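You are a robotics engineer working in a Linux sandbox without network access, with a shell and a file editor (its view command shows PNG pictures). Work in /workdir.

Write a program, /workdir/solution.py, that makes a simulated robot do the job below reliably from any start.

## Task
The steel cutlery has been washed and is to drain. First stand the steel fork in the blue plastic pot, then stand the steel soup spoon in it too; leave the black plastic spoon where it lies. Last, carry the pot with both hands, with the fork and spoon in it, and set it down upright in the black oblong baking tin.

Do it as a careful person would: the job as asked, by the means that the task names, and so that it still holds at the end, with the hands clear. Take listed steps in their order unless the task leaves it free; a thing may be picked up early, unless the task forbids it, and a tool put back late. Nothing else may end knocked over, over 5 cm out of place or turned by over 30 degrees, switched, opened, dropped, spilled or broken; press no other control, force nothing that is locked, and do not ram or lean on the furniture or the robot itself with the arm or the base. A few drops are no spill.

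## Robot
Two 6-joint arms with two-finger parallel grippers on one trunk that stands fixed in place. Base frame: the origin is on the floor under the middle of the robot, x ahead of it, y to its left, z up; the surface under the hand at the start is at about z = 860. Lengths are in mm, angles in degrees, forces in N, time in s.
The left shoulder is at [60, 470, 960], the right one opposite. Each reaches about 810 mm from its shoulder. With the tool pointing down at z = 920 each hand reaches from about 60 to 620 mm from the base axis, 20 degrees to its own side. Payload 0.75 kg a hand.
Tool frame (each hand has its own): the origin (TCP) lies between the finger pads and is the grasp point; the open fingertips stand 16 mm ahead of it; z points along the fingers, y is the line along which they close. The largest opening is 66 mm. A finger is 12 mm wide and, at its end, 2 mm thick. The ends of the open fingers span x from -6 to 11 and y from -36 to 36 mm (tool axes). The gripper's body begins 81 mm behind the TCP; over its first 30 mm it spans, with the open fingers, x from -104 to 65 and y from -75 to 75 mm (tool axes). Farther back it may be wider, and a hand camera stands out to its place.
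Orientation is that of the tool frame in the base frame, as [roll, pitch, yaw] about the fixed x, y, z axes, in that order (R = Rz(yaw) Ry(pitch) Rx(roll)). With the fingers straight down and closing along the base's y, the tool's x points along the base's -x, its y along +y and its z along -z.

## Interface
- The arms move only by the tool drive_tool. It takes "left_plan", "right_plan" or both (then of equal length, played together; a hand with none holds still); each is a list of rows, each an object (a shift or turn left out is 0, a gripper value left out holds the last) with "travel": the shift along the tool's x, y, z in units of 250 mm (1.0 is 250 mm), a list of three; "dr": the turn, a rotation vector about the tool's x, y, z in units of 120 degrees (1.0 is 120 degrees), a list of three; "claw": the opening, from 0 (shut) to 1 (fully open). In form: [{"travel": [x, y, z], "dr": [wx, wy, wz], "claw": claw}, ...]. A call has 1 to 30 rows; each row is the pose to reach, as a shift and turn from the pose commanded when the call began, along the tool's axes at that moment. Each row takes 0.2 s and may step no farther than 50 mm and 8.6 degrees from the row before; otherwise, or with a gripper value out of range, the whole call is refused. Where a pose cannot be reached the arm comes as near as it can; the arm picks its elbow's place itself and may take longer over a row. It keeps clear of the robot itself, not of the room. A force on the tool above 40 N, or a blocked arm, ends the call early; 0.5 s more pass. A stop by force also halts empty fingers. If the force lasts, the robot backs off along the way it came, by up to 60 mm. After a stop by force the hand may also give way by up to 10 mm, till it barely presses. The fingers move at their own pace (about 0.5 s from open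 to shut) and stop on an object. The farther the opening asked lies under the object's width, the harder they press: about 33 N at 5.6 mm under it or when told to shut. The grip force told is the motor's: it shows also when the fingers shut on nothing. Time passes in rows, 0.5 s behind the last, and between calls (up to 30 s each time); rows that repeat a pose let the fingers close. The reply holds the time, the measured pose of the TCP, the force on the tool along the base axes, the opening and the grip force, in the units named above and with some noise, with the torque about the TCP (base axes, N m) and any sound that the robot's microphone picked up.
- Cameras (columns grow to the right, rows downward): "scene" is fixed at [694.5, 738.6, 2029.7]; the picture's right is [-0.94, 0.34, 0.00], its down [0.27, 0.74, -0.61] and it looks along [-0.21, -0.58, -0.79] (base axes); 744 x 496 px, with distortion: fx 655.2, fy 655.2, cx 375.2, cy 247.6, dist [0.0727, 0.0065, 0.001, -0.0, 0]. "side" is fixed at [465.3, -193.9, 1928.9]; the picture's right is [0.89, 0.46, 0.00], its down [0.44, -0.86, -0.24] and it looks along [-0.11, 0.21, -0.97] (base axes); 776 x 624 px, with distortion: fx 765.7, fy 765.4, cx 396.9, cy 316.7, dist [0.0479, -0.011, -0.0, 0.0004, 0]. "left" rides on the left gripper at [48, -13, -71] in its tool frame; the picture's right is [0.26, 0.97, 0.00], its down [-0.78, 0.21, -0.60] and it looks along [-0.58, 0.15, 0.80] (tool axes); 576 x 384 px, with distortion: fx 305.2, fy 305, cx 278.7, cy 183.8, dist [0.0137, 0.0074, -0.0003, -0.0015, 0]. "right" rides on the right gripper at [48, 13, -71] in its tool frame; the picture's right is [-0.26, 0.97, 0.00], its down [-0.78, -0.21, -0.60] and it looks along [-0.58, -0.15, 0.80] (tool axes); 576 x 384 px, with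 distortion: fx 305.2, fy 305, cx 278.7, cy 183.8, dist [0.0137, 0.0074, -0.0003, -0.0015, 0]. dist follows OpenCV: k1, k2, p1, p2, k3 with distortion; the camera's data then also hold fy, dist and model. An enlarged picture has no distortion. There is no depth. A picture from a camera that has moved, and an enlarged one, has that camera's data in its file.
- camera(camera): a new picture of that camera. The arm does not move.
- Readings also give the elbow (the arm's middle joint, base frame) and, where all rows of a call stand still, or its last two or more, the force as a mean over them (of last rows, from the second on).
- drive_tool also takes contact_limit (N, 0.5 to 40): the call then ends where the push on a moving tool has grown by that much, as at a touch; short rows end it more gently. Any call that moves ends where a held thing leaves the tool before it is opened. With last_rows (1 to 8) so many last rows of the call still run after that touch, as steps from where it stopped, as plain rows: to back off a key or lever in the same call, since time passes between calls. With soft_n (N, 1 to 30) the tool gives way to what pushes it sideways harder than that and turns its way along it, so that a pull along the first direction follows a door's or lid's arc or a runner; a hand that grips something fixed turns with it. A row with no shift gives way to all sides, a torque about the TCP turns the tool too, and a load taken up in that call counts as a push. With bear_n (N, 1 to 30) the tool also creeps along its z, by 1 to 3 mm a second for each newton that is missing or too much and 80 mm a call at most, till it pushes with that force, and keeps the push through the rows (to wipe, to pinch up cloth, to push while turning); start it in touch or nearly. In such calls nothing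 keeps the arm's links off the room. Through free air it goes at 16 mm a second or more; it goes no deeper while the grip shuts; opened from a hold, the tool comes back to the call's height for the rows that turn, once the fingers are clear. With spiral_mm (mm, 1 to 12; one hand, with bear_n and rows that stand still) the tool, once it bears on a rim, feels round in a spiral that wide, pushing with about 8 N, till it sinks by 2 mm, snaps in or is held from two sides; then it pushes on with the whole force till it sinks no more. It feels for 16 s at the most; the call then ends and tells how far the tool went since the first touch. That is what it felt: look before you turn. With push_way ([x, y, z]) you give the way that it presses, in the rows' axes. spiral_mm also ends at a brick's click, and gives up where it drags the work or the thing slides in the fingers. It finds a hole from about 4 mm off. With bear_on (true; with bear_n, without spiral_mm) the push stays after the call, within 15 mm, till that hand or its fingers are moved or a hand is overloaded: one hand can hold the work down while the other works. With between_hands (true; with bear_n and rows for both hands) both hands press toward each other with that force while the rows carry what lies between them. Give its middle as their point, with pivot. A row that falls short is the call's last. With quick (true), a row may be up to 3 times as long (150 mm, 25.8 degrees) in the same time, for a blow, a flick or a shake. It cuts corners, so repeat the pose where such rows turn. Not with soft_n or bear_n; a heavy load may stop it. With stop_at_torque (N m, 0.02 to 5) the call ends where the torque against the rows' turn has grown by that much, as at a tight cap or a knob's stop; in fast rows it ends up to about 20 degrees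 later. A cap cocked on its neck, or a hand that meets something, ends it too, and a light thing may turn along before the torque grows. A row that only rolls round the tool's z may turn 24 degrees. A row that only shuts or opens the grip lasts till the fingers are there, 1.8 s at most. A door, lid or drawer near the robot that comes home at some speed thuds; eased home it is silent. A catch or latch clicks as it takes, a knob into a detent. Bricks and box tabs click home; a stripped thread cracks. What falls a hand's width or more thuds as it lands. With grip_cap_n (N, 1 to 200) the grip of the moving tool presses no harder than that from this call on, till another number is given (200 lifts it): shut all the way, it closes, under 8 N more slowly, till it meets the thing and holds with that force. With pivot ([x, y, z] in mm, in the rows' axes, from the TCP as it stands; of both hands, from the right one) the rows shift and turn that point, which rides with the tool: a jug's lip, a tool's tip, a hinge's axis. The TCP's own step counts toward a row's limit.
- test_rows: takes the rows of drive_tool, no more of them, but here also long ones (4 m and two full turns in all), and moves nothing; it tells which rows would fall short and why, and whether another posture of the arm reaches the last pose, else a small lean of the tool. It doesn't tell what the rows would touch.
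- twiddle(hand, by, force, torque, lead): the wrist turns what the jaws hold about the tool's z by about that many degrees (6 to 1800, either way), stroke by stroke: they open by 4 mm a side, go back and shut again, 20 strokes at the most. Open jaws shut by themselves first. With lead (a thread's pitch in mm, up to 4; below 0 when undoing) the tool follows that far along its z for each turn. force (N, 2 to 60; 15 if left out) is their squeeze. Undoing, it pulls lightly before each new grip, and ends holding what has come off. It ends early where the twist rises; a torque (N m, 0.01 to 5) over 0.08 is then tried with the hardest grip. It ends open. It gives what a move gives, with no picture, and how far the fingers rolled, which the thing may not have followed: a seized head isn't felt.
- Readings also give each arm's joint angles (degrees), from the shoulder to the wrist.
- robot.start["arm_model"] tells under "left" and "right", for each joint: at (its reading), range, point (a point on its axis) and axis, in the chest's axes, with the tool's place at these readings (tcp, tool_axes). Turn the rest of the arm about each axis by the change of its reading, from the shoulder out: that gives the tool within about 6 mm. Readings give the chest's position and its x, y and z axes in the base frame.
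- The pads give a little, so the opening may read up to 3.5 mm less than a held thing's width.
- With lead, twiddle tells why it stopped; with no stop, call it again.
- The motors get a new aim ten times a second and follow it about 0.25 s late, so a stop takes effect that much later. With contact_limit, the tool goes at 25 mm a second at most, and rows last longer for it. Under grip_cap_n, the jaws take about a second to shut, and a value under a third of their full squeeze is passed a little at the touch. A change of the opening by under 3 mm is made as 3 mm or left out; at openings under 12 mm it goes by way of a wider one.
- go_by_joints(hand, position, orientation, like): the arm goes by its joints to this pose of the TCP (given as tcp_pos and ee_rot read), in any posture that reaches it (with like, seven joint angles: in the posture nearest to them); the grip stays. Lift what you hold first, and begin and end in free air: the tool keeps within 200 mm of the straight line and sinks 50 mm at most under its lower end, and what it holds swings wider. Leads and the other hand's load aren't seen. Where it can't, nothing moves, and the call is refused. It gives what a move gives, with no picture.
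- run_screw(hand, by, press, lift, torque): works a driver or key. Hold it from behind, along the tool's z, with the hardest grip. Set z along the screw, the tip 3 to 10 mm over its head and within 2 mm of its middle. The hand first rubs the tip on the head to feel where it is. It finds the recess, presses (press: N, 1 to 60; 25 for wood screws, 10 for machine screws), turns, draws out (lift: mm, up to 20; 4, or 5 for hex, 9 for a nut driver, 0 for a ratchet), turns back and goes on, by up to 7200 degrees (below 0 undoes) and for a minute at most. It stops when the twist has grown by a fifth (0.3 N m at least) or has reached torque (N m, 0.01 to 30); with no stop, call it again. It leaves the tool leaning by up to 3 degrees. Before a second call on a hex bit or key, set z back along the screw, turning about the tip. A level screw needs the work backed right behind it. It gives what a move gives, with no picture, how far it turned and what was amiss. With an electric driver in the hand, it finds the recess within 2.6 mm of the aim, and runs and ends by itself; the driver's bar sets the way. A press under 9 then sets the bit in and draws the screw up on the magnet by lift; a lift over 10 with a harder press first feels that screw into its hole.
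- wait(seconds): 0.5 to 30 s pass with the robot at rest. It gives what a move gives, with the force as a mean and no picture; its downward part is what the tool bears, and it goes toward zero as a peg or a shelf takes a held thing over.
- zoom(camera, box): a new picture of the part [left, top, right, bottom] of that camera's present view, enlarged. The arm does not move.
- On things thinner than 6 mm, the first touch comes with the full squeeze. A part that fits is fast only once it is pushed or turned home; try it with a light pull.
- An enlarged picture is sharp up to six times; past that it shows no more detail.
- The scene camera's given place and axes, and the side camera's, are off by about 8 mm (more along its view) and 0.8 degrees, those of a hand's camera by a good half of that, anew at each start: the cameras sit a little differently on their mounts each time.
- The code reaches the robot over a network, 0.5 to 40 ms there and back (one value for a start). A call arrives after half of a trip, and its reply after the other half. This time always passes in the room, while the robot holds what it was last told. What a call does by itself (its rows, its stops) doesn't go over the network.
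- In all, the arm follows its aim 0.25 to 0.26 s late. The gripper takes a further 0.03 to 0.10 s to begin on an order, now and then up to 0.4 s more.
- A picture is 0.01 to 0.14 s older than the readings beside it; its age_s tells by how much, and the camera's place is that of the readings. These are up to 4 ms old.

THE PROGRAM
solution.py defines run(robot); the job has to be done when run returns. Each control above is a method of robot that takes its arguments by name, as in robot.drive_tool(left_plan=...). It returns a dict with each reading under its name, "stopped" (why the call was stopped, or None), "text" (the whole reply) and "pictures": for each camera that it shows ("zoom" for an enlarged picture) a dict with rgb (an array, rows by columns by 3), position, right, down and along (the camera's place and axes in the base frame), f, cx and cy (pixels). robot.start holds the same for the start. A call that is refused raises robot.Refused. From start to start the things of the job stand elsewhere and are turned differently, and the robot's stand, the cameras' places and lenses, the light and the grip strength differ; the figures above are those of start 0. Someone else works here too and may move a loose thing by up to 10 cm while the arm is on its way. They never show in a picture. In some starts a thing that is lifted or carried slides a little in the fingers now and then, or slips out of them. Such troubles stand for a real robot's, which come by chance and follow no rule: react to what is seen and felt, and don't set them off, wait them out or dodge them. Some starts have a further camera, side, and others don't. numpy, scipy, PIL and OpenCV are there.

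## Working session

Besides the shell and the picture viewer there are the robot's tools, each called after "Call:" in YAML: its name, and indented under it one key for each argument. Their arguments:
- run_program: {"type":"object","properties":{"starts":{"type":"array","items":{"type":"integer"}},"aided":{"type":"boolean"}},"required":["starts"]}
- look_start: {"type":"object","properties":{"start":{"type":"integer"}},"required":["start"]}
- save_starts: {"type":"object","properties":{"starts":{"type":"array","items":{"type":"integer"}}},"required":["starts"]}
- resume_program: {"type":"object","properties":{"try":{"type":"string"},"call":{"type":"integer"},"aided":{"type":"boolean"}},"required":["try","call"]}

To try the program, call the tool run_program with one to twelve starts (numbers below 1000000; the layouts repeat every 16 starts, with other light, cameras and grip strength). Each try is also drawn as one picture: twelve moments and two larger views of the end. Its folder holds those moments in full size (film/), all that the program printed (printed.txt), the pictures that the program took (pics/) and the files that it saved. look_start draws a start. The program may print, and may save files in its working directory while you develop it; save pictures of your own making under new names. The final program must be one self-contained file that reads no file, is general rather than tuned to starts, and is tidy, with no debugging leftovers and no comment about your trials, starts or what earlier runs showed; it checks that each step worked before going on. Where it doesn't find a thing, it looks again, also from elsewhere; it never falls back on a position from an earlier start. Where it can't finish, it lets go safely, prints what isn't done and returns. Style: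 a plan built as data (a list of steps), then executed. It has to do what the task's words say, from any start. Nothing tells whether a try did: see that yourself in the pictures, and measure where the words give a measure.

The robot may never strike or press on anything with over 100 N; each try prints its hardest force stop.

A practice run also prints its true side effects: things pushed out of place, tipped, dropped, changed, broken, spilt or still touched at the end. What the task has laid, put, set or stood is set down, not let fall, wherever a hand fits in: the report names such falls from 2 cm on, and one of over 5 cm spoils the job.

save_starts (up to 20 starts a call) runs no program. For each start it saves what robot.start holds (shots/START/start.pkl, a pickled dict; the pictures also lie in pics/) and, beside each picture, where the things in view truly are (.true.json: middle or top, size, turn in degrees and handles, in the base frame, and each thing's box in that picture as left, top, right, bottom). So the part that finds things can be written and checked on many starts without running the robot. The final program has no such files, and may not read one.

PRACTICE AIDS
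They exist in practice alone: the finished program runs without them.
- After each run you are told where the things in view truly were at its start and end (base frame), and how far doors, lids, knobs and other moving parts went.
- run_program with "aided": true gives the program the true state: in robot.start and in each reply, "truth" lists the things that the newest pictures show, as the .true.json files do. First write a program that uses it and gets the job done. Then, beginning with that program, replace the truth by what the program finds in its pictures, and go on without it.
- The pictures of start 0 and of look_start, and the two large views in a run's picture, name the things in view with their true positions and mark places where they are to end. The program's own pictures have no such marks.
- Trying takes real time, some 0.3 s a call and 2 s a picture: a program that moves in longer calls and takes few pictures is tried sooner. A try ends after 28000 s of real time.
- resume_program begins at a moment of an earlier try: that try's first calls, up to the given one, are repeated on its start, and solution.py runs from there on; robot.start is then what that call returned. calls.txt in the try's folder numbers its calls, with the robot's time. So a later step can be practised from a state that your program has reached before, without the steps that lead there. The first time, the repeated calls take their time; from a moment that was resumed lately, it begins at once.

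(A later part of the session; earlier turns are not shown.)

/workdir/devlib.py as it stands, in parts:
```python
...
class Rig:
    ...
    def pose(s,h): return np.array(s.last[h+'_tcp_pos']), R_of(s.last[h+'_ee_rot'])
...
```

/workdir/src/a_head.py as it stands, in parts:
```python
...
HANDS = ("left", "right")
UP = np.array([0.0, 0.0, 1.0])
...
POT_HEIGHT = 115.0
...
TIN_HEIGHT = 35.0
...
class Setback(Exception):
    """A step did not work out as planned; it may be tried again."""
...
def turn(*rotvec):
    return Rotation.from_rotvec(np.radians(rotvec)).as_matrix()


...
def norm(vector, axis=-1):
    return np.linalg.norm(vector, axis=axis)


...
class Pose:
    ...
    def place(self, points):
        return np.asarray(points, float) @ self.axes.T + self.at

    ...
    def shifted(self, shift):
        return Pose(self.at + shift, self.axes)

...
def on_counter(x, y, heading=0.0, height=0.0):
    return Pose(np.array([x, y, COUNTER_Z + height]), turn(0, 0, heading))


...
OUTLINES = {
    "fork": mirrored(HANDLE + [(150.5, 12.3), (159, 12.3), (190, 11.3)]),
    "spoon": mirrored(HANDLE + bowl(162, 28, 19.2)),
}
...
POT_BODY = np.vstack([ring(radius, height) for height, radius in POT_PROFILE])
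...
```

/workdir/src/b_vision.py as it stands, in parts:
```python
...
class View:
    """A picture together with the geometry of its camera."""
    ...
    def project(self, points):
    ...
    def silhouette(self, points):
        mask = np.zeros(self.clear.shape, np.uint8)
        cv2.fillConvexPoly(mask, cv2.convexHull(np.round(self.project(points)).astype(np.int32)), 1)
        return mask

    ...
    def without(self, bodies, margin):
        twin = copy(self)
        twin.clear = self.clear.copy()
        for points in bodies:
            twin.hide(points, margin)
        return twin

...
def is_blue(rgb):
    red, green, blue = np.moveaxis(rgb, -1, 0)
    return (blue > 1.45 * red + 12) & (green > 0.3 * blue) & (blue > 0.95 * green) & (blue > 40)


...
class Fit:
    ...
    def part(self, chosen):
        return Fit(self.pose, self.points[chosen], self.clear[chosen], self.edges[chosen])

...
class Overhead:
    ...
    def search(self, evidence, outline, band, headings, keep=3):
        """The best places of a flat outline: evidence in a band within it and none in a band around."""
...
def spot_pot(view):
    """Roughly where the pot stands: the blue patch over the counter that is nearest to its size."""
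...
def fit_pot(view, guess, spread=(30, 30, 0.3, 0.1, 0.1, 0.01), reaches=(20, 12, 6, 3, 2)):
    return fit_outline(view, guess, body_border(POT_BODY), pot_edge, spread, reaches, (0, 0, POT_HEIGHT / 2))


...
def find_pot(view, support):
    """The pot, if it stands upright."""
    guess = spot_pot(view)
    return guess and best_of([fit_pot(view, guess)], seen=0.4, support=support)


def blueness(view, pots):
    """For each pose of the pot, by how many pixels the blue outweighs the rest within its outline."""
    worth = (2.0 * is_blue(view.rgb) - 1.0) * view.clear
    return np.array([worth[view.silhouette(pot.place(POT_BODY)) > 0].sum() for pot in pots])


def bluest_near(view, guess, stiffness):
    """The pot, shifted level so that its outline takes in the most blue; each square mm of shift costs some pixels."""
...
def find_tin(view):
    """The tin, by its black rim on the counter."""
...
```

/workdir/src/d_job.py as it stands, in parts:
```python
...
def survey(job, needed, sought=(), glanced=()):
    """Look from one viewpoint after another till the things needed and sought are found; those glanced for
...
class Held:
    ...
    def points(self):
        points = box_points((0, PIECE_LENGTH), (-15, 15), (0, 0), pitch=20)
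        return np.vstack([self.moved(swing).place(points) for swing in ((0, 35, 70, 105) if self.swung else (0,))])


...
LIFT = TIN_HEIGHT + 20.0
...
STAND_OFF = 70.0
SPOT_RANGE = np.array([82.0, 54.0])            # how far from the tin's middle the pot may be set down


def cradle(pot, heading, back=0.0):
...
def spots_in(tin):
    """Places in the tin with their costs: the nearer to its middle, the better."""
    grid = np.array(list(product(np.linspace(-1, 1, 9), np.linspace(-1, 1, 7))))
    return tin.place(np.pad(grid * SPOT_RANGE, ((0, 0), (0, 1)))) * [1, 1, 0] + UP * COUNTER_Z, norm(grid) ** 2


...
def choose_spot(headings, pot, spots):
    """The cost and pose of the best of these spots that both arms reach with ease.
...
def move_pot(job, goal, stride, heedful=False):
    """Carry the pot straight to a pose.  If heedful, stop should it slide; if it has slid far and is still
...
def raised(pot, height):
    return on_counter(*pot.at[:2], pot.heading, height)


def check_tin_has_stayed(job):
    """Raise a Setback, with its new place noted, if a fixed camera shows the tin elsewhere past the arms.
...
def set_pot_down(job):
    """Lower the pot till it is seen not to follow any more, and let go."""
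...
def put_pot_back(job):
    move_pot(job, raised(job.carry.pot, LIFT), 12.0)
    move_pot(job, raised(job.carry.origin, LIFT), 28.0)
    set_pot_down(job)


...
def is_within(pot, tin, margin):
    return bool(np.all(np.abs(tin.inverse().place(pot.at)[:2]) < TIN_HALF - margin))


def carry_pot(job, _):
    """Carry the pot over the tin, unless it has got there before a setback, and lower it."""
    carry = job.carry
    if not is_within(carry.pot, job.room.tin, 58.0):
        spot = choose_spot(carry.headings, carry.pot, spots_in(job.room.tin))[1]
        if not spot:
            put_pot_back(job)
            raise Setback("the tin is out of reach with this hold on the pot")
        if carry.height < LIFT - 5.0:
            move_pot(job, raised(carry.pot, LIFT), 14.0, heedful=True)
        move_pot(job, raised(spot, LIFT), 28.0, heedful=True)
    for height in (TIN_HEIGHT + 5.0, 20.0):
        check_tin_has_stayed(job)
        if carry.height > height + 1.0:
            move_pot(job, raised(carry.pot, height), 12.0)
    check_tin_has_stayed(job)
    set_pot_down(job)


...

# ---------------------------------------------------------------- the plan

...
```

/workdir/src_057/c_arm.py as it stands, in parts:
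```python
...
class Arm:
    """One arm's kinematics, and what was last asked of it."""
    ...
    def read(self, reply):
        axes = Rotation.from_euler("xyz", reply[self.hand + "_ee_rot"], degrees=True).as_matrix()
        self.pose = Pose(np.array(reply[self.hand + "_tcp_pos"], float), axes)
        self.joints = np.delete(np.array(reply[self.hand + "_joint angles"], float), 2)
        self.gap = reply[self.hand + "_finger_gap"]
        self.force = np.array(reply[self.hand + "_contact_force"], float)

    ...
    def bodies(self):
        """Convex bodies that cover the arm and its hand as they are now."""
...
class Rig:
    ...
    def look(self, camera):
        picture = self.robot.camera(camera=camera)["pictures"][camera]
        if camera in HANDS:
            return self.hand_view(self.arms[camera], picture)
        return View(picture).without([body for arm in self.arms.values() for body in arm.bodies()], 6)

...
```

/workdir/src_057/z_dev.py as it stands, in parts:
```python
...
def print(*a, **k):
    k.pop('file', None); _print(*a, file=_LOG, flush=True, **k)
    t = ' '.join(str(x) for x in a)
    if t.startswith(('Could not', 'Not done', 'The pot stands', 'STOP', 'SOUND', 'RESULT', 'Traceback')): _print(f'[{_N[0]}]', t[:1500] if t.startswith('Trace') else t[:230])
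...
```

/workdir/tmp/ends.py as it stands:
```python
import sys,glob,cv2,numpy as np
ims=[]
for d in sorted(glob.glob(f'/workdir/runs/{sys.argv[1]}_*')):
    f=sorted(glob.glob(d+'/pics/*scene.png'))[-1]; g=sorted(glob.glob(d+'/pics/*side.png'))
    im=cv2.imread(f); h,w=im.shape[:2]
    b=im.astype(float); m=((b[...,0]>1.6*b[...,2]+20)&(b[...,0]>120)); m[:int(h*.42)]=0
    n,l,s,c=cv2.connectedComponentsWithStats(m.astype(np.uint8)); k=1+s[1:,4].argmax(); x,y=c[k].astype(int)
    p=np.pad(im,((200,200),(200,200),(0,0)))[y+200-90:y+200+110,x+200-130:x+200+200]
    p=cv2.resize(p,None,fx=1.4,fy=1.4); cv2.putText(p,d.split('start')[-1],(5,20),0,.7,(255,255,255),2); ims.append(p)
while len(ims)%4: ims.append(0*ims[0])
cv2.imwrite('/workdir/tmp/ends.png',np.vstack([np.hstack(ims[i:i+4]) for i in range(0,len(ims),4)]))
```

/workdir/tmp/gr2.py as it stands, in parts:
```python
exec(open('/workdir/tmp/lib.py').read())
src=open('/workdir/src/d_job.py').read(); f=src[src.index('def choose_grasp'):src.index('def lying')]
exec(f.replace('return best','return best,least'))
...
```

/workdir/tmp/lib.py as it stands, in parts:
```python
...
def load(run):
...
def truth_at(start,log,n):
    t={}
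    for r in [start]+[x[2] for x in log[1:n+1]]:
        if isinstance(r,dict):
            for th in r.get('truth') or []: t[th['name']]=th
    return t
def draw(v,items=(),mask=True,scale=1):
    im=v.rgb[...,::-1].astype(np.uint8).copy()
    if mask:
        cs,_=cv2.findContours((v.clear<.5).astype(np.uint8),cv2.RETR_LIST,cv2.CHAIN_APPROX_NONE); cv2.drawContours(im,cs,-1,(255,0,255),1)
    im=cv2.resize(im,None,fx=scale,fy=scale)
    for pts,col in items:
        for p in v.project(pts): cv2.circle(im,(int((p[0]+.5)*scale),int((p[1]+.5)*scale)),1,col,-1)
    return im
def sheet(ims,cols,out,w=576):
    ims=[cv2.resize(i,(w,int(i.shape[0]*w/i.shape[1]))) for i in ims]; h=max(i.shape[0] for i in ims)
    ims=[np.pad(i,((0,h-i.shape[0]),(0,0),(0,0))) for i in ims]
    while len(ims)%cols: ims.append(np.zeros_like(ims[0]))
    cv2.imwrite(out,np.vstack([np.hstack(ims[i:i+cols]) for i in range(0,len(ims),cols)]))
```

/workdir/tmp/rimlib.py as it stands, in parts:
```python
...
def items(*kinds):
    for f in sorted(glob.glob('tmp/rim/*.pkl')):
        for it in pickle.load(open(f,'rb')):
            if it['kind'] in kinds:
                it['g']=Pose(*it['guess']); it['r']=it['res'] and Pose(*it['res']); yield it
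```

```bash
cd /workdir && cat > tmp/mkover.py <<'E'
exec(open('/workdir/tmp/lib.py').read())
import re
def vec(s): return np.array([float(x) for x in s.split()])
runs=sorted(d for d in os.listdir('runs') if int(d[:3]) in (43,44,51,52,53,54,55,56,57,61) and os.path.exists(f'runs/{d}/log.pkl'))
out=[]
for run in runs[int(sys.argv[1])::2]:
    start,log=pickle.load(open(f'runs/{run}/log.pkl','rb')); log=[None]+log
    files=sorted(glob.glob(f'runs/{run}/pics/*.png'),key=lambda f:int(os.path.basename(f).split('_')[0]))
    files=[f for f in files if not os.path.basename(f).startswith('000_')]
    i=0; fileof={}
    for n,x in enumerate(log):
        if x and isinstance(x[2],dict) and x[2].get('pictures'): fileof[n]=files[i]; i+=1
    def view(n):
        p=dict(list(log[n][2]['pictures'].values())[0]); p['rgb']=cv2.imread(fileof[n])[...,::-1].copy()
        arms=[Arm(h,start) for h in HANDS]
        last=next((x[2] for x in log[n:0:-1] if isinstance(x[2],dict) and 'left_tcp_pos' in x[2]),start)
        for a in arms: a.read(last)
        return View(p).without([b for a in arms for b in a.bodies()],6)
    step=None; meant=None; tin=None; sv=None; marks=[]; ends=[]
    for l in open(f'runs/{run}/trace.txt'):
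        if l.startswith('=='): step=l[3:].strip()
        m=re.search(r'\[(\d+)\] survey  \[\] -> .*pot: <\[([^\]]*)\].*tin: <\[([^\]]*)\] h(-?\d+)',l)
        if m and step.startswith('take the pot in'): sv=int(m[1]); pot0=Pose(vec(m[2])); tin=on_counter(*vec(m[3])[:2],float(m[4]))
        if m and step.startswith('see the pot'): ends.append((vec(m[2]),vec(m[3])))
        m=re.search(r'\[(\d+)\] steady meant=\[([^\]]*)\] h(-?\d+)',l)
        if m and step.startswith('set the pot down in'):
            n=int(m[1])+1
            while log[n] and log[n][0]=='camera' and log[n][1]['camera'] not in HANDS:
                marks.append((n,Pose(vec(m[2]),turn(0,0,float(m[3]))),tin,sv,pot0)); n+=1
    for n,meant,tin,sv,pot0 in marks:
        cam=log[n][1]['camera']
        k=max(j for j in range(1,sv+1) if log[j][0]=='camera' and log[j][1]['camera']==cam)
        key=(run,k)
        if not out or out[-1]['key']!=key: before=find_tin(view(k).without([pot0.place(POT_BODY)],4))
        v=view(n); t=truth_at(start,log,n)
        out.append(dict(key=key,run=run,n=n,cam=cam,meant=meant,tin=tin,before=before,pic={**{a:b for a,b in list(log[n][2]['pictures'].values())[0].items()},'file':fileof[n]},clear=np.packbits(v.clear>0.5),shape=v.clear.shape,truth={a:t[a] for a in ('cutlery pot','pie tin') if a in t},end=ends[-1] if ends else None))
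for o in out:
    for a in ('meant','tin','before'): o[a]=o[a] and (o[a].at,o[a].axes)
pickle.dump(out,open(f'tmp/over{sys.argv[1]}.pkl','wb')); print(len(out))
E
time (python3 tmp/mkover.py 0 & python3 tmp/mkover.py 1; wait)
```

```text
122
124
real	0m29.426s
user	0m54.484s
sys	0m0.733s
```

```bash
cd /workdir && cat > tmp/over.py <<'E'
exec(open('/workdir/tmp/lib.py').read())
O=sum((pickle.load(open(f'tmp/over{i}.pkl','rb')) for i in (0,1)),[])
def ov(o):
    p=dict(o['pic']); p['rgb']=cv2.imread(p['file'])[...,::-1].copy(); v=View(p)
    v.clear=np.unpackbits(o['clear'])[:np.prod(o['shape'])].reshape(o['shape']).astype(np.float32); return v
R=[];ims=[]
for o in O:
    if not o['before']: print('nobefore',o['run'],o['cam']); continue
    v=ov(o); meant,tin,before=(Pose(*o[a]) for a in ('meant','tin','before'))
    guess=meant.shifted(before.at-tin.at)
    b=bluest_near(v,guess,0.03); f=fit_pot(v,b,(8,8,0.3,2,2,0.01),(8,5,3,2))
    e1=(b.at-guess.at)[:2]; e2=(f.pose.place(UP*POT_HEIGHT/2)-guess.at)[:2]
    t=o['truth']; et=np.full(2,np.nan)
    if len(t)==2: et=np.array(t['cutlery pot']['centre'][:2])-t['pie tin']['centre'][:2]-(meant.at-tin.at)[:2]
    ee=np.full(2,np.nan)
    if o['end']: ee=(o['end'][0]-o['end'][1]-(meant.at-tin.at))[:2]
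    sh=blueness(v,[b])[0]/v.silhouette(b.place(POT_BODY)).sum()
    R.append((o['run'],o['n'],o['cam'],round(meant.at[2]-860),e1,e2,et,ee,round(f.seen,2),round(f.support,2),round(sh,2)))
    if o['n']==min(x['n'] for x in O if x['run']==o['run']) and len(ims)<24:
        im=draw(v,[(f.pose.place(f.points[f.edges>0]),(0,255,0)),(f.pose.place(f.points[f.edges==0]),(0,0,255))],scale=2)
        x,y=(v.project(guess.at+UP*50)*2).astype(int); ims.append(np.pad(im,((200,200),(200,200),(0,0)))[y+50:y+350,x+50:x+350])
sheet(ims,6,'tmp/a.png',300)
pickle.dump(R,open('tmp/overR.pkl','wb'))
for r in R:
    if np.isfinite(r[6][0]) or norm(r[4])>12 or norm(r[5])>12 or r[9]<.6: print(*r)
for cam in ('scene','side'):
    S=[r for r in R if r[2]==cam]
    print(cam,len(S),'seen',np.percentile([r[8] for r in S],[0,10,50]).tolist(),'sup',np.percentile([r[9] for r in S],[0,10,50]).tolist())
    for k in (4,5):
        for ref in (6,7):
            e=[norm(r[k]-r[ref]) for r in S if np.isfinite(r[ref][0])]; print('  ',k,ref,len(e),np.percentile(e,[50,90,100]) if e else '')
    for ref in (6,7):
        e=[norm(r[ref]) for r in S if np.isfinite(r[ref][0])]; print('   open loop',ref,np.percentile(e,[50,90,100]) if e else '')
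E
time python3 tmp/over.py
```

```text
044_start11 233 scene 55 [-7. 13.] [-2.2  9.9] [-5.   3.5] [-10.7   4.1] 0.27 0.84 0.23
044_start11 240 scene 40 [-5. 12.] [-2.8 10.8] [-5.   6.5] [-10.7   4.1] 0.26 1.0 0.24
044_start11 247 scene 20 [-7.  9.] [-3.1  7.4] [-6.   6.5] [-10.7   4.1] 0.27 1.0 0.24
044_start42 224 side 55 [-2.  0.] [-1.   0.4] [-2.1  0.1] [-0.7 -0.7] 0.68 0.92 0.72
044_start42 231 side 40 [-2.  0.] [-1.6 -0.5] [-2.1 -1.9] [-0.7 -0.7] 0.69 0.88 0.7
044_start42 238 side 20 [0. 0.] [ 0.2 -2.7] [-0.1 -3.9] [-0.7 -0.7] 0.66 0.85 0.73
044_start48 212 scene 55 [9. 0.] [8.5 1.6] [ 7.2 -0.3] [ 3.8 -2.5] 0.51 1.0 0.57
044_start48 219 scene 40 [9. 0.] [6.7 2.2] [5.2 0.7] [ 3.8 -2.5] 0.5 0.99 0.58
044_start48 226 scene 20 [3. 3.] [4.  3.9] [3.2 2.7] [ 3.8 -2.5] 0.48 1.0 0.52
052_start114 208 scene 55 [13.  8.] [ 5.7 -1.3] [nan nan] [2.7 1.3] 0.56 0.89 0.69
052_start118 215 scene 55 [14.  7.] [10.7  2.2] [nan nan] [14.6  5. ] 0.61 0.93 0.75
052_start118 222 scene 40 [12.  7.] [14.7  6.3] [nan nan] [14.6  5. ] 0.62 0.76 0.75
052_start118 229 scene 20 [12.  5.] [14.2  5.8] [nan nan] [14.6  5. ] 0.62 0.76 0.75
053_start124 222 side 40 [ 3. -7.] [ 7.7 -8.5] [nan nan] [-1.9 -5.1] 0.59 0.57 0.57
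053_start124 230 side 20 [ 5. -8.] [  7.1 -11.5] [nan nan] [-1.9 -5.1] 0.59 0.52 0.55
053_start130 228 scene 55 [-14.  -5.] [-10.7  -3.2] [nan nan] [-11.7  -0.9] 0.18 0.86 0.18
053_start130 242 scene 20 [-12.  -3.] [-9.7 -1.9] [nan nan] [-11.7  -0.9] 0.16 0.81 0.2
055_start146 207 scene 40 [9. 9.] [6.7 7. ] [nan nan] [10.   5.4] 0.59 0.83 0.73
057_start165 248 side 40 [7. 2.] [1.7 2.5] [nan nan] [1.3 0.1] 0.62 0.56 0.42
057_start167 227 side 55 [-14.   0.] [-14.9   0.8] [nan nan] [-14.   -2.4] 0.39 0.71 0.64
057_start167 234 side 40 [-14.   0.] [-13.1   1.5] [nan nan] [-14.   -2.4] 0.37 0.66 0.62
057_start167 241 side 20 [-12.   2.] [-12.    2.4] [nan nan] [-14.   -2.4] 0.38 0.63 0.64
061_start300012 297 side 55 [ 21. -25.] [ 20.1 -26.1] [ 21.4 -27.4] [-12.5  68.3] 0.57 0.89 0.49
061_start300012 304 side 40 [ 23. -25.] [ 22.1 -25.4] [ 23.4 -26.4] [-12.5  68.3] 0.57 0.89 0.42
061_start300012 311 side 20 [ 21. -22.] [ 19.4 -25.2] [ 21.4 -28.4] [-12.5  68.3] 0.53 0.85 0.48
044_start12 216 scene 55 [0. 5.] [3.1 2.2] [ 4.1 -0.8] [-0.8  3.9] 0.46 1.0 0.49
044_start12 223 scene 40 [2. 3.] [3.  0.4] [ 4.1 -2.8] [-0.8  3.9] 0.45 1.0 0.47
044_start12 230 scene 20 [0. 1.] [1.7 1.3] [ 2.1 -0.8] [-0.8  3.9] 0.45 1.0 0.47
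044_start47 208 scene 55 [2. 1.] [2.6 2.5] [-1.  4.] [ 4.2 10.8] 0.31 1.0 0.44
044_start47 215 scene 40 [2. 0.] [2.7 0.2] [-1.  2.] [ 4.2 10.8] 0.32 1.0 0.45
044_start47 222 scene 20 [ 3. -2.] [ 3.1 -2.2] [-1.  1.] [ 4.2 10.8] 0.32 1.0 0.47
044_start7 220 scene 55 [7. 5.] [7.4 6.6] [3.1 4.5] [3.5 1.5] 0.48 0.88 0.55
044_start7 227 scene 40 [5. 0.] [4.6 0.1] [ 1.1 -0.5] [3.5 1.5] 0.46 0.9 0.56
044_start7 234 scene 20 [ 3. -5.] [ 2.4 -6.1] [ 0.1 -2.5] [3.5 1.5] 0.46 0.78 0.56
051_start103 214 scene 55 [ 2. 23.] [14.4 34.5] [nan nan] [-4.7 -1.6] 0.33 0.74 0.11
051_start103 221 scene 40 [ 0. 12.] [12.5 25.2] [nan nan] [-4.7 -1.6] 0.31 0.62 0.2
051_start103 228 scene 20 [-1.  9.] [11.7 26.2] [nan nan] [-4.7 -1.6] 0.35 0.57 0.24
052_start115 276 scene 49 [-9.  9.] [-8.4  6. ] [nan nan] [-7.5  4.5] 0.44 1.0 0.52
054_start135 228 side 40 [-7.  2.] [-6.9  4. ] [nan nan] [-1.1  1.6] 0.59 0.54 0.62
054_start143 286 scene 34 [  0. -11.] [  6.6 -13.9] [nan nan] [-0.9  7. ] 0.34 0.87 0.18
055_start149 360 scene 20 [14.  5.] [ 0.4 -1.8] [nan nan] [ 2.4 -0.8] 0.49 0.96 0.68
055_start151 234 side 55 [-9.  0.] [-14.6   0.6] [nan nan] [-9.5  3.1] 0.61 0.6 0.41
055_start151 241 side 40 [-9.  0.] [-9.6  3.4] [nan nan] [-9.5  3.1] 0.66 0.59 0.52
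055_start151 248 side 20 [-7.  2.] [-8.5  5.4] [nan nan] [-9.5  3.1] 0.72 0.58 0.47
057_start158 251 scene 55 [12.  7.] [12.   7.3] [nan nan] [7.9 3.2] 0.52 0.98 0.65
057_start160 245 scene 20 [ -3. -12.] [ 1.7 -6.9] [nan nan] [ 0.5 -4.7] 0.57 0.78 0.43
057_start162 215 scene 55 [14.  0.] [13.6 -1. ] [nan nan] [33.1  3.1] 0.51 0.94 0.69
057_start162 222 scene 40 [16.  2.] [15.1  1.5] [nan nan] [33.1  3.1] 0.52 0.88 0.68
057_start162 229 scene 20 [14. -2.] [15.9 -2.4] [nan nan] [33.1  3.1] 0.52 0.92 0.68
061_start300017 342 scene 55 [-5.  2.] [-5.5  0.3] [-7.7  0.5] [-5.2 -1. ] 0.52 0.95 0.55
061_start300017 349 scene 40 [-5.  3.] [-5.3  2.1] [-6.7  3.5] [-5.2 -1. ] 0.54 0.98 0.56
061_start300017 356 scene 20 [-5.  3.] [-4.8  2.3] [-5.7  3.5] [-5.2 -1. ] 0.53 0.99 0.56
scene 173 seen [0.07, 0.28200000000000003, 0.51] sup [0.57, 0.842, 1.0]
   4 6 18 [3.8 6.4 9.7]
   4 7 173 [ 4.5 10.1 25.5]
   5 6 18 [3.3 4.9 7. ]
   5 7 173 [ 4.6 11.2 40.8]
   open loop 6 [5.1 7.9 8.8]
   open loop 7 [ 5.  11.6 33.2]
side 73 seen [0.34, 0.474, 0.59] sup [0.52, 0.634, 0.87]
   4 6 6 [2.2 5.2 6.4]
   4 7 73 [ 3.3  7.  99.8]
   5 6 6 [1.6 2.8 3.8]
   5 7 73 [ 3.4  9.5 99.9]
   open loop 6 [19.3 35.4 35.6]
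   open loop 7 [ 3.4 10.  69.4]
real	0m21.719s
user	0m21.548s
sys	0m0.336s
```

```bash
cd /workdir && cat > tmp/endsup.py <<'E'
exec(open('/workdir/tmp/lib.py').read())
R=[]
for run in sorted(d for d in os.listdir('runs') if int(d[:3])>=43):
    for cam in ('scene','side'):
        fs=sorted(glob.glob(f'runs/{run}/pics/*_{cam}.png'),key=lambda f:int(os.path.basename(f).split('_')[0]))
        if len(fs)<3: continue
        p=json.load(open(fs[-1][:-4]+'.json')) if os.path.exists(fs[-1][:-4]+'.json') else json.load(open(fs[0][:-4]+'.json'))
        p['rgb']=cv2.imread(fs[-1])[...,::-1].copy(); v=View(p)
        g=spot_pot(v)
        if not g: print(run,cam,'no spot'); continue
        f=fit_pot(v,g); s=v.silhouette(f.pose.place(POT_BODY))>0; near=v.silhouette(f.pose.place(POT_BODY*[2,2,1.3]))>0
        b=cv2.morphologyEx(is_blue(v.rgb).astype(np.uint8),cv2.MORPH_CLOSE,np.ones((7,7),np.uint8))>0
        up=f.part(f.points[:,2]>40)
        R.append((run,cam,round(f.support,2),round(up.support,2),round((b&s).sum()/s.sum(),2),round((b&near&~s).sum()/s.sum(),3)))
for cam in ('scene','side'):
    S=[r for r in R if r[1]==cam]
    for k,sg in ((2,1),(3,1),(4,1),(5,-1)): print(cam,k,len(S),[(r[0][:3]+r[0][9:],float(r[k])) for r in sorted(S,key=lambda r:sg*r[k])[:9]])
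E
python3 tmp/endsup.py; cat runs/061_start300012/pics/000_side.json
```

```text
scene 2 138 [('057159', 0.56), ('061300012', 0.6), ('060300009', 0.69), ('055148', 0.72), ('057160', 0.72), ('0581012', 0.72), ('04447', 0.73), ('05047', 0.74), ('053134', 0.79)]
scene 3 138 [('057159', 0.31), ('060300009', 0.51), ('0581012', 0.56), ('04447', 0.57), ('05047', 0.58), ('055148', 0.59), ('053134', 0.69), ('061300012', 0.7), ('0581008', 0.71)]
scene 4 138 [('057160', 0.73), ('05920019', 0.76), ('0562', 0.78), ('061300012', 0.81), ('04345', 0.85), ('055155', 0.85), ('055148', 0.86), ('055154', 0.86), ('04348', 0.87)]
scene 5 138 [('057166', 0.415), ('055149', 0.357), ('052114', 0.34), ('0581012', 0.309), ('0581007', 0.283), ('0581005', 0.281), ('055146', 0.274), ('052118', 0.273), ('05920015', 0.272)]
side 2 138 [('061300012', 0.36), ('052118', 0.62), ('057165', 0.66), ('04942', 0.67), ('04442', 0.68), ('054142', 0.68), ('05920017', 0.69), ('052116', 0.71), ('05920013', 0.71)]
side 3 138 [('061300012', 0.36), ('04942', 0.51), ('04442', 0.54), ('054142', 0.54), ('052116', 0.59), ('055146', 0.59), ('05920013', 0.61), ('052118', 0.62), ('0581005', 0.64)]
side 4 138 [('04350', 0.73), ('04347', 0.78), ('04348', 0.85), ('05613', 0.85), ('04411', 0.86), ('04447', 0.86), ('04811', 0.86), ('057165', 0.86), ('04335', 0.87)]
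side 5 138 [('054139', 0.416), ('055146', 0.365), ('0581005', 0.363), ('061300012', 0.359), ('052114', 0.333), ('054137', 0.328), ('051110', 0.321), ('057148', 0.306), ('055155', 0.285)]
{"position": [602.0, 41.1, 1967.0], "right": [-0.2555, 0.9668, 0.0], "down": [0.9393, 0.2482, -0.2368], "along": [-0.2289, -0.0605, -0.9716], "f": 600.3, "cx": 396.9, "cy": 316.7, "fy": 600.1, "dist": [0.0479, -0.011, -0.0, 0.0004, 0], "model": "radial", "age_s": 0.07}
```

```bash
cd /workdir && python3 - <<'E'
p='src/d_job.py'; s=open(p).read()
old=s[s.index('def carry_pot('):s.index('# ---------------------------------------------------------------- the plan')]
new='''def sight_carried_pot(job):
    """Take the pot to be where the fixed cameras show it against the tin, as far as the hands leave it in view."""
    carry, misses = job.carry, []
    for camera, (_, tin) in carry.tins.items():
        view, expected = job.rig.look(camera), carry.pot.shifted(tin.at - job.room.tin.at)
        pot = bluest_near(view, expected, 0.03)
        if blueness(view, [pot])[0] > 0.2 * view.silhouette(pot.place(POT_BODY)).sum():
            misses.append(pot.at - expected.at)
    miss = np.mean(misses or [np.zeros(3)], 0)
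    carry.pot, carry.origin, carry.offset = carry.pot.shifted(miss), carry.origin.shifted(miss), carry.offset - miss


def bring_over_tin(job):
    carry = job.carry
    spot = choose_spot(carry.headings, carry.pot, spots_in(job.room.tin))[1]
    if not spot:
        put_pot_back(job)
        raise Setback("the tin is out of reach with this hold on the pot")
    if carry.height < LIFT - 5.0:
        move_pot(job, raised(carry.pot, LIFT), 14.0, heedful=True)
    move_pot(job, raised(spot, LIFT), 28.0, heedful=True)
    check_tin_has_stayed(job)
    sight_carried_pot(job)


def carry_pot(job, _):
    """Carry the pot till it is seen to hang clear of the tin's wall, and lower it."""
    carry = job.carry
    for _ in range(3):
        if not is_within(carry.pot, job.room.tin, WALL_MARGIN):
            bring_over_tin(job)
    if not is_within(carry.pot, job.room.tin, WALL_MARGIN):
        raise Setback("it hangs over the tin's wall")
    for height in (TIN_HEIGHT + 5.0, 20.0):
        if carry.height > height + 1.0:
            move_pot(job, raised(carry.pot, height), 12.0)
        check_tin_has_stayed(job)
    set_pot_down(job)


def look_over(job, _):
    """A pot that is neither where it was let go nor plainly upright is not counted as standing."""
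    let_go = job.room.pot
    found = survey(job, ("pot", "tin"), glanced=OUTLINES)
    if norm(found["pot"].at - let_go.at) > 45.0 and not any(find_pot(view, 0.75) for view in job.rig.wide.values()):
        job.room.pot = let_go
        raise Setback("it may have fallen over")
    job.room.standing = {kind: heading for kind, heading in job.room.standing.items() if kind not in found}
    job.pot_in_tin = job.pot_let_go = is_within(found["pot"], found["tin"], 30.0)
    if not job.pot_in_tin:
        raise Setback("it stands elsewhere")


'''
s=s.replace(old,new)
s=s.replace('''SPOT_RANGE = np.array([82.0, 54.0])            # how far from the tin's middle the pot may be set down
''','''SPOT_RANGE = np.array([82.0, 54.0])            # how far from the tin's middle the pot may be set down
WALL_MARGIN = 58.0         # the least distance from the pot's axis to the tin's outer edge
''')
open(p,'w').write(s)
E
awk 'length>120' src/[a-d]_*.py; grep -n -A60 "== set the pot down in the tin" runs/057_start162/trace.txt | grep -E "steady|survey" | cut -c1-180;  tail -32 runs/057_start162/trace.txt | cut -c1-200; python3 tmp/ends.py 057
```

```text
235-   [196] steady meant=[397.1  53.8 915. ] h0 force 0.0 slid 6.1 trims [array([ 0.1,  0.1, -1.4]), array([-0.1, -0.1,  1.4])]
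240-   [199] steady meant=[423.2  48.6 915. ] h0 force -1.2 slid 6.1 trims [array([ 0.9, -0.3, -0.1]), array([ 0.5, -0.2,  1.2])]
245-   [202] steady meant=[449.4  43.4 915. ] h0 force -0.5 slid 6.1 trims [array([ 0.4, -0.4,  0.3]), array([-0.1,  0.2,  0.2])]
250-   [205] steady meant=[475.6  38.2 915. ] h0 force -0.2 slid 6.1 trims [array([ 0.2, -0.5,  0.1]), array([ 0.1, -0.2,  0.1])]
255-   [208] steady meant=[501.7  33.  915. ] h0 force -0.4 slid 6.1 trims [array([ 0. , -0.2, -0. ]), array([-0.4,  0.5,  0.4])]
260-   [211] steady meant=[527.9  27.8 915. ] h0 force -0.1 slid 6.1 trims [array([-0.5,  0. ,  0.2]), array([-0.4,  0.3, -0.1])]
265-   [214] steady meant=[554.   22.6 915. ] h0 force -0.6 slid 6.1 trims [array([ 0.2, -0.4,  0.5]), array([-0.1,  0. ,  0.2])]
270-   [218] steady meant=[554.   22.6 907.5] h0 force -0.3 slid 6.1 trims [array([-0.6, -0.6, -1. ]), array([-0.8, -0.9,  1.3])]
275-   [221] steady meant=[554.   22.6 900. ] h0 force 0.1 slid 6.1 trims [array([ 0.3,  0.1, -0.6]), array([-0.2, -0. ,  0.5])]
280-   [225] steady meant=[554.   22.6 890. ] h0 force 0.7 slid 6.1 trims [array([0.4, 0.4, 0.3]), array([ 0. ,  0.8, -1. ])]
285-   [228] steady meant=[554.   22.6 880. ] h0 force 0.8 slid 6.1 trims [array([ 0.3,  0.4, -0. ]), array([ 0.2,  0.5, -0.8])]
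290-   [232] steady meant=[554.   22.6 876. ] h0 force -2.7 slid 6.1 trims [array([ 0. , -0.2,  0.9]), array([-0.4, -0.2,  1.8])]
   [240] best_of pot_in_cradle 0.39/0.71 0.39/0.76 0.39/0.79 [] -> <[569.5  -0.  870. ] h-81 t21.1>
   [241] best_of pot_in_cradle 0.36/0.89 0.36/0.89 0.36/0.88 [] -> <[576.2  20.2 873.1] h80 t18.7>
   [241] steady meant=[554.   22.6 864. ] h0 force 5.3 slid 6.1 trims [array([ 0. , -0.6, -2.2]), array([-0.1, -0.4, -3.1])]
[242] t=288.3 move<back_away<let_go_of_pot l n=4 p=[523.8  67.5 956. ] d=[ 1.3  0.4 -1.1] dR=[-0.  0.  0.] F=[16.5, -10.6, -6.3] gap=66.0 g=0.0
[242] t=288.3 move<back_away<let_go_of_pot r n=4 p=[534.2 -43.  964.3] d=[ 0.5  0.6 -2. ] dR=[-0.1  0.1  0.1] F=[17.2, 10.3, -5.5] gap=66.0 g=0.0
[243] t=290.0 move<back_away<let_go_of_pot l n=6 p=[517.   96.2 975.6] d=[-0.2 -0.4 -1.5] dR=[ 0.2 -0.2  0.1] F=[15.8, -9.9, -5.7] gap=66.0 g=0.1
[243] t=290.0 move<back_away<let_go_of_pot r n=6 p=[528.6 -73.1 986.6] d=[0.1 0.  0.3] dR=[-0.3 -0.1 -0. ] F=[16.0, 9.1, -5.5] gap=66.0 g=0.1
== see the pot stand in the tin
[244] t=291.8 move<rise<park l n=6 p=[ 518.1   98.6 1057.4] d=[ 0.9  2.  -2.6] dR=[ 0.4 -0.1  0.2] F=[-1.6, -0.4, -8.2] gap=66.0 g=0.1
[245] t=298.3 travel<park<survey l n=30 p=[ 133.7  234.  1080.5] d=[ 13.7 -96.    5.5] dR=[-15.2  12.7 -13.5] F=[7.4, -8.2, 5.2] gap=66.0 g=0.0
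[246] t=301.7 travel<park<survey l n=14 p=[ 119.8  330.1 1075.5] d=[-0.2  0.1  0.5] dR=[-0.2 -0.1 -0.1] F=[2.8, -5.8, 6.4] gap=66.0 g=0.1
[248] t=303.9 move<rise<park r n=5 p=[ 529.8  -73.9 1059.9] d=[ 1.3 -0.8 -0.1] dR=[-0.4 -0.2 -0.2] F=[-0.5, -0.5, -5.7] gap=66.0 g=0.1
[249] t=310.5 travel<park<survey r n=30 p=[ 136.3 -228.5 1085.3] d=[ 16.3 101.5  10.3] dR=[15.7 12.1 13.3] F=[6.2, 8.4, 3.8] gap=66.0 g=0.1
[250] t=313.8 travel<park<survey r n=14 p=[ 120.  -329.4 1075.5] d=[-0.   0.6  0.5] dR=[ 0.4 -0.2 -0. ] F=[5.5, 7.4, 5.2] gap=66.0 g=0.0
   [253] best_of find_pot 1.00/0.96 [] -> <[578.   10.7 860.1] h0 t0.1>
   [253] find_pot  [] -> <[578.   10.7 860.1] h0 t0.1>
   [254] recognise  ['fork'] -> None
   [255] recognise  ['fork'] -> None
   [256] recognise  ['fork'] -> None
   [257] recognise  ['fork'] -> None
   [258] recognise  ['fork'] -> None
   [259] recognise  ['fork'] -> None
   [260] recognise  ['spoon'] -> None
   [261] recognise  ['spoon'] -> None
   [262] recognise  ['spoon'] -> None
   [263] recognise  ['spoon'] -> None
   [264] recognise  ['spoon'] -> None
   [265] recognise  ['spoon'] -> None
   [265] survey  [] -> {pot: <[578.   10.7 860.1] h0 t0.1>, tin: <[606.4   8.  860. ] h-0 t0.0>}
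== take the left hand away
== take the right hand away
The pot stands in the tin with the fork and the spoon in it.
```

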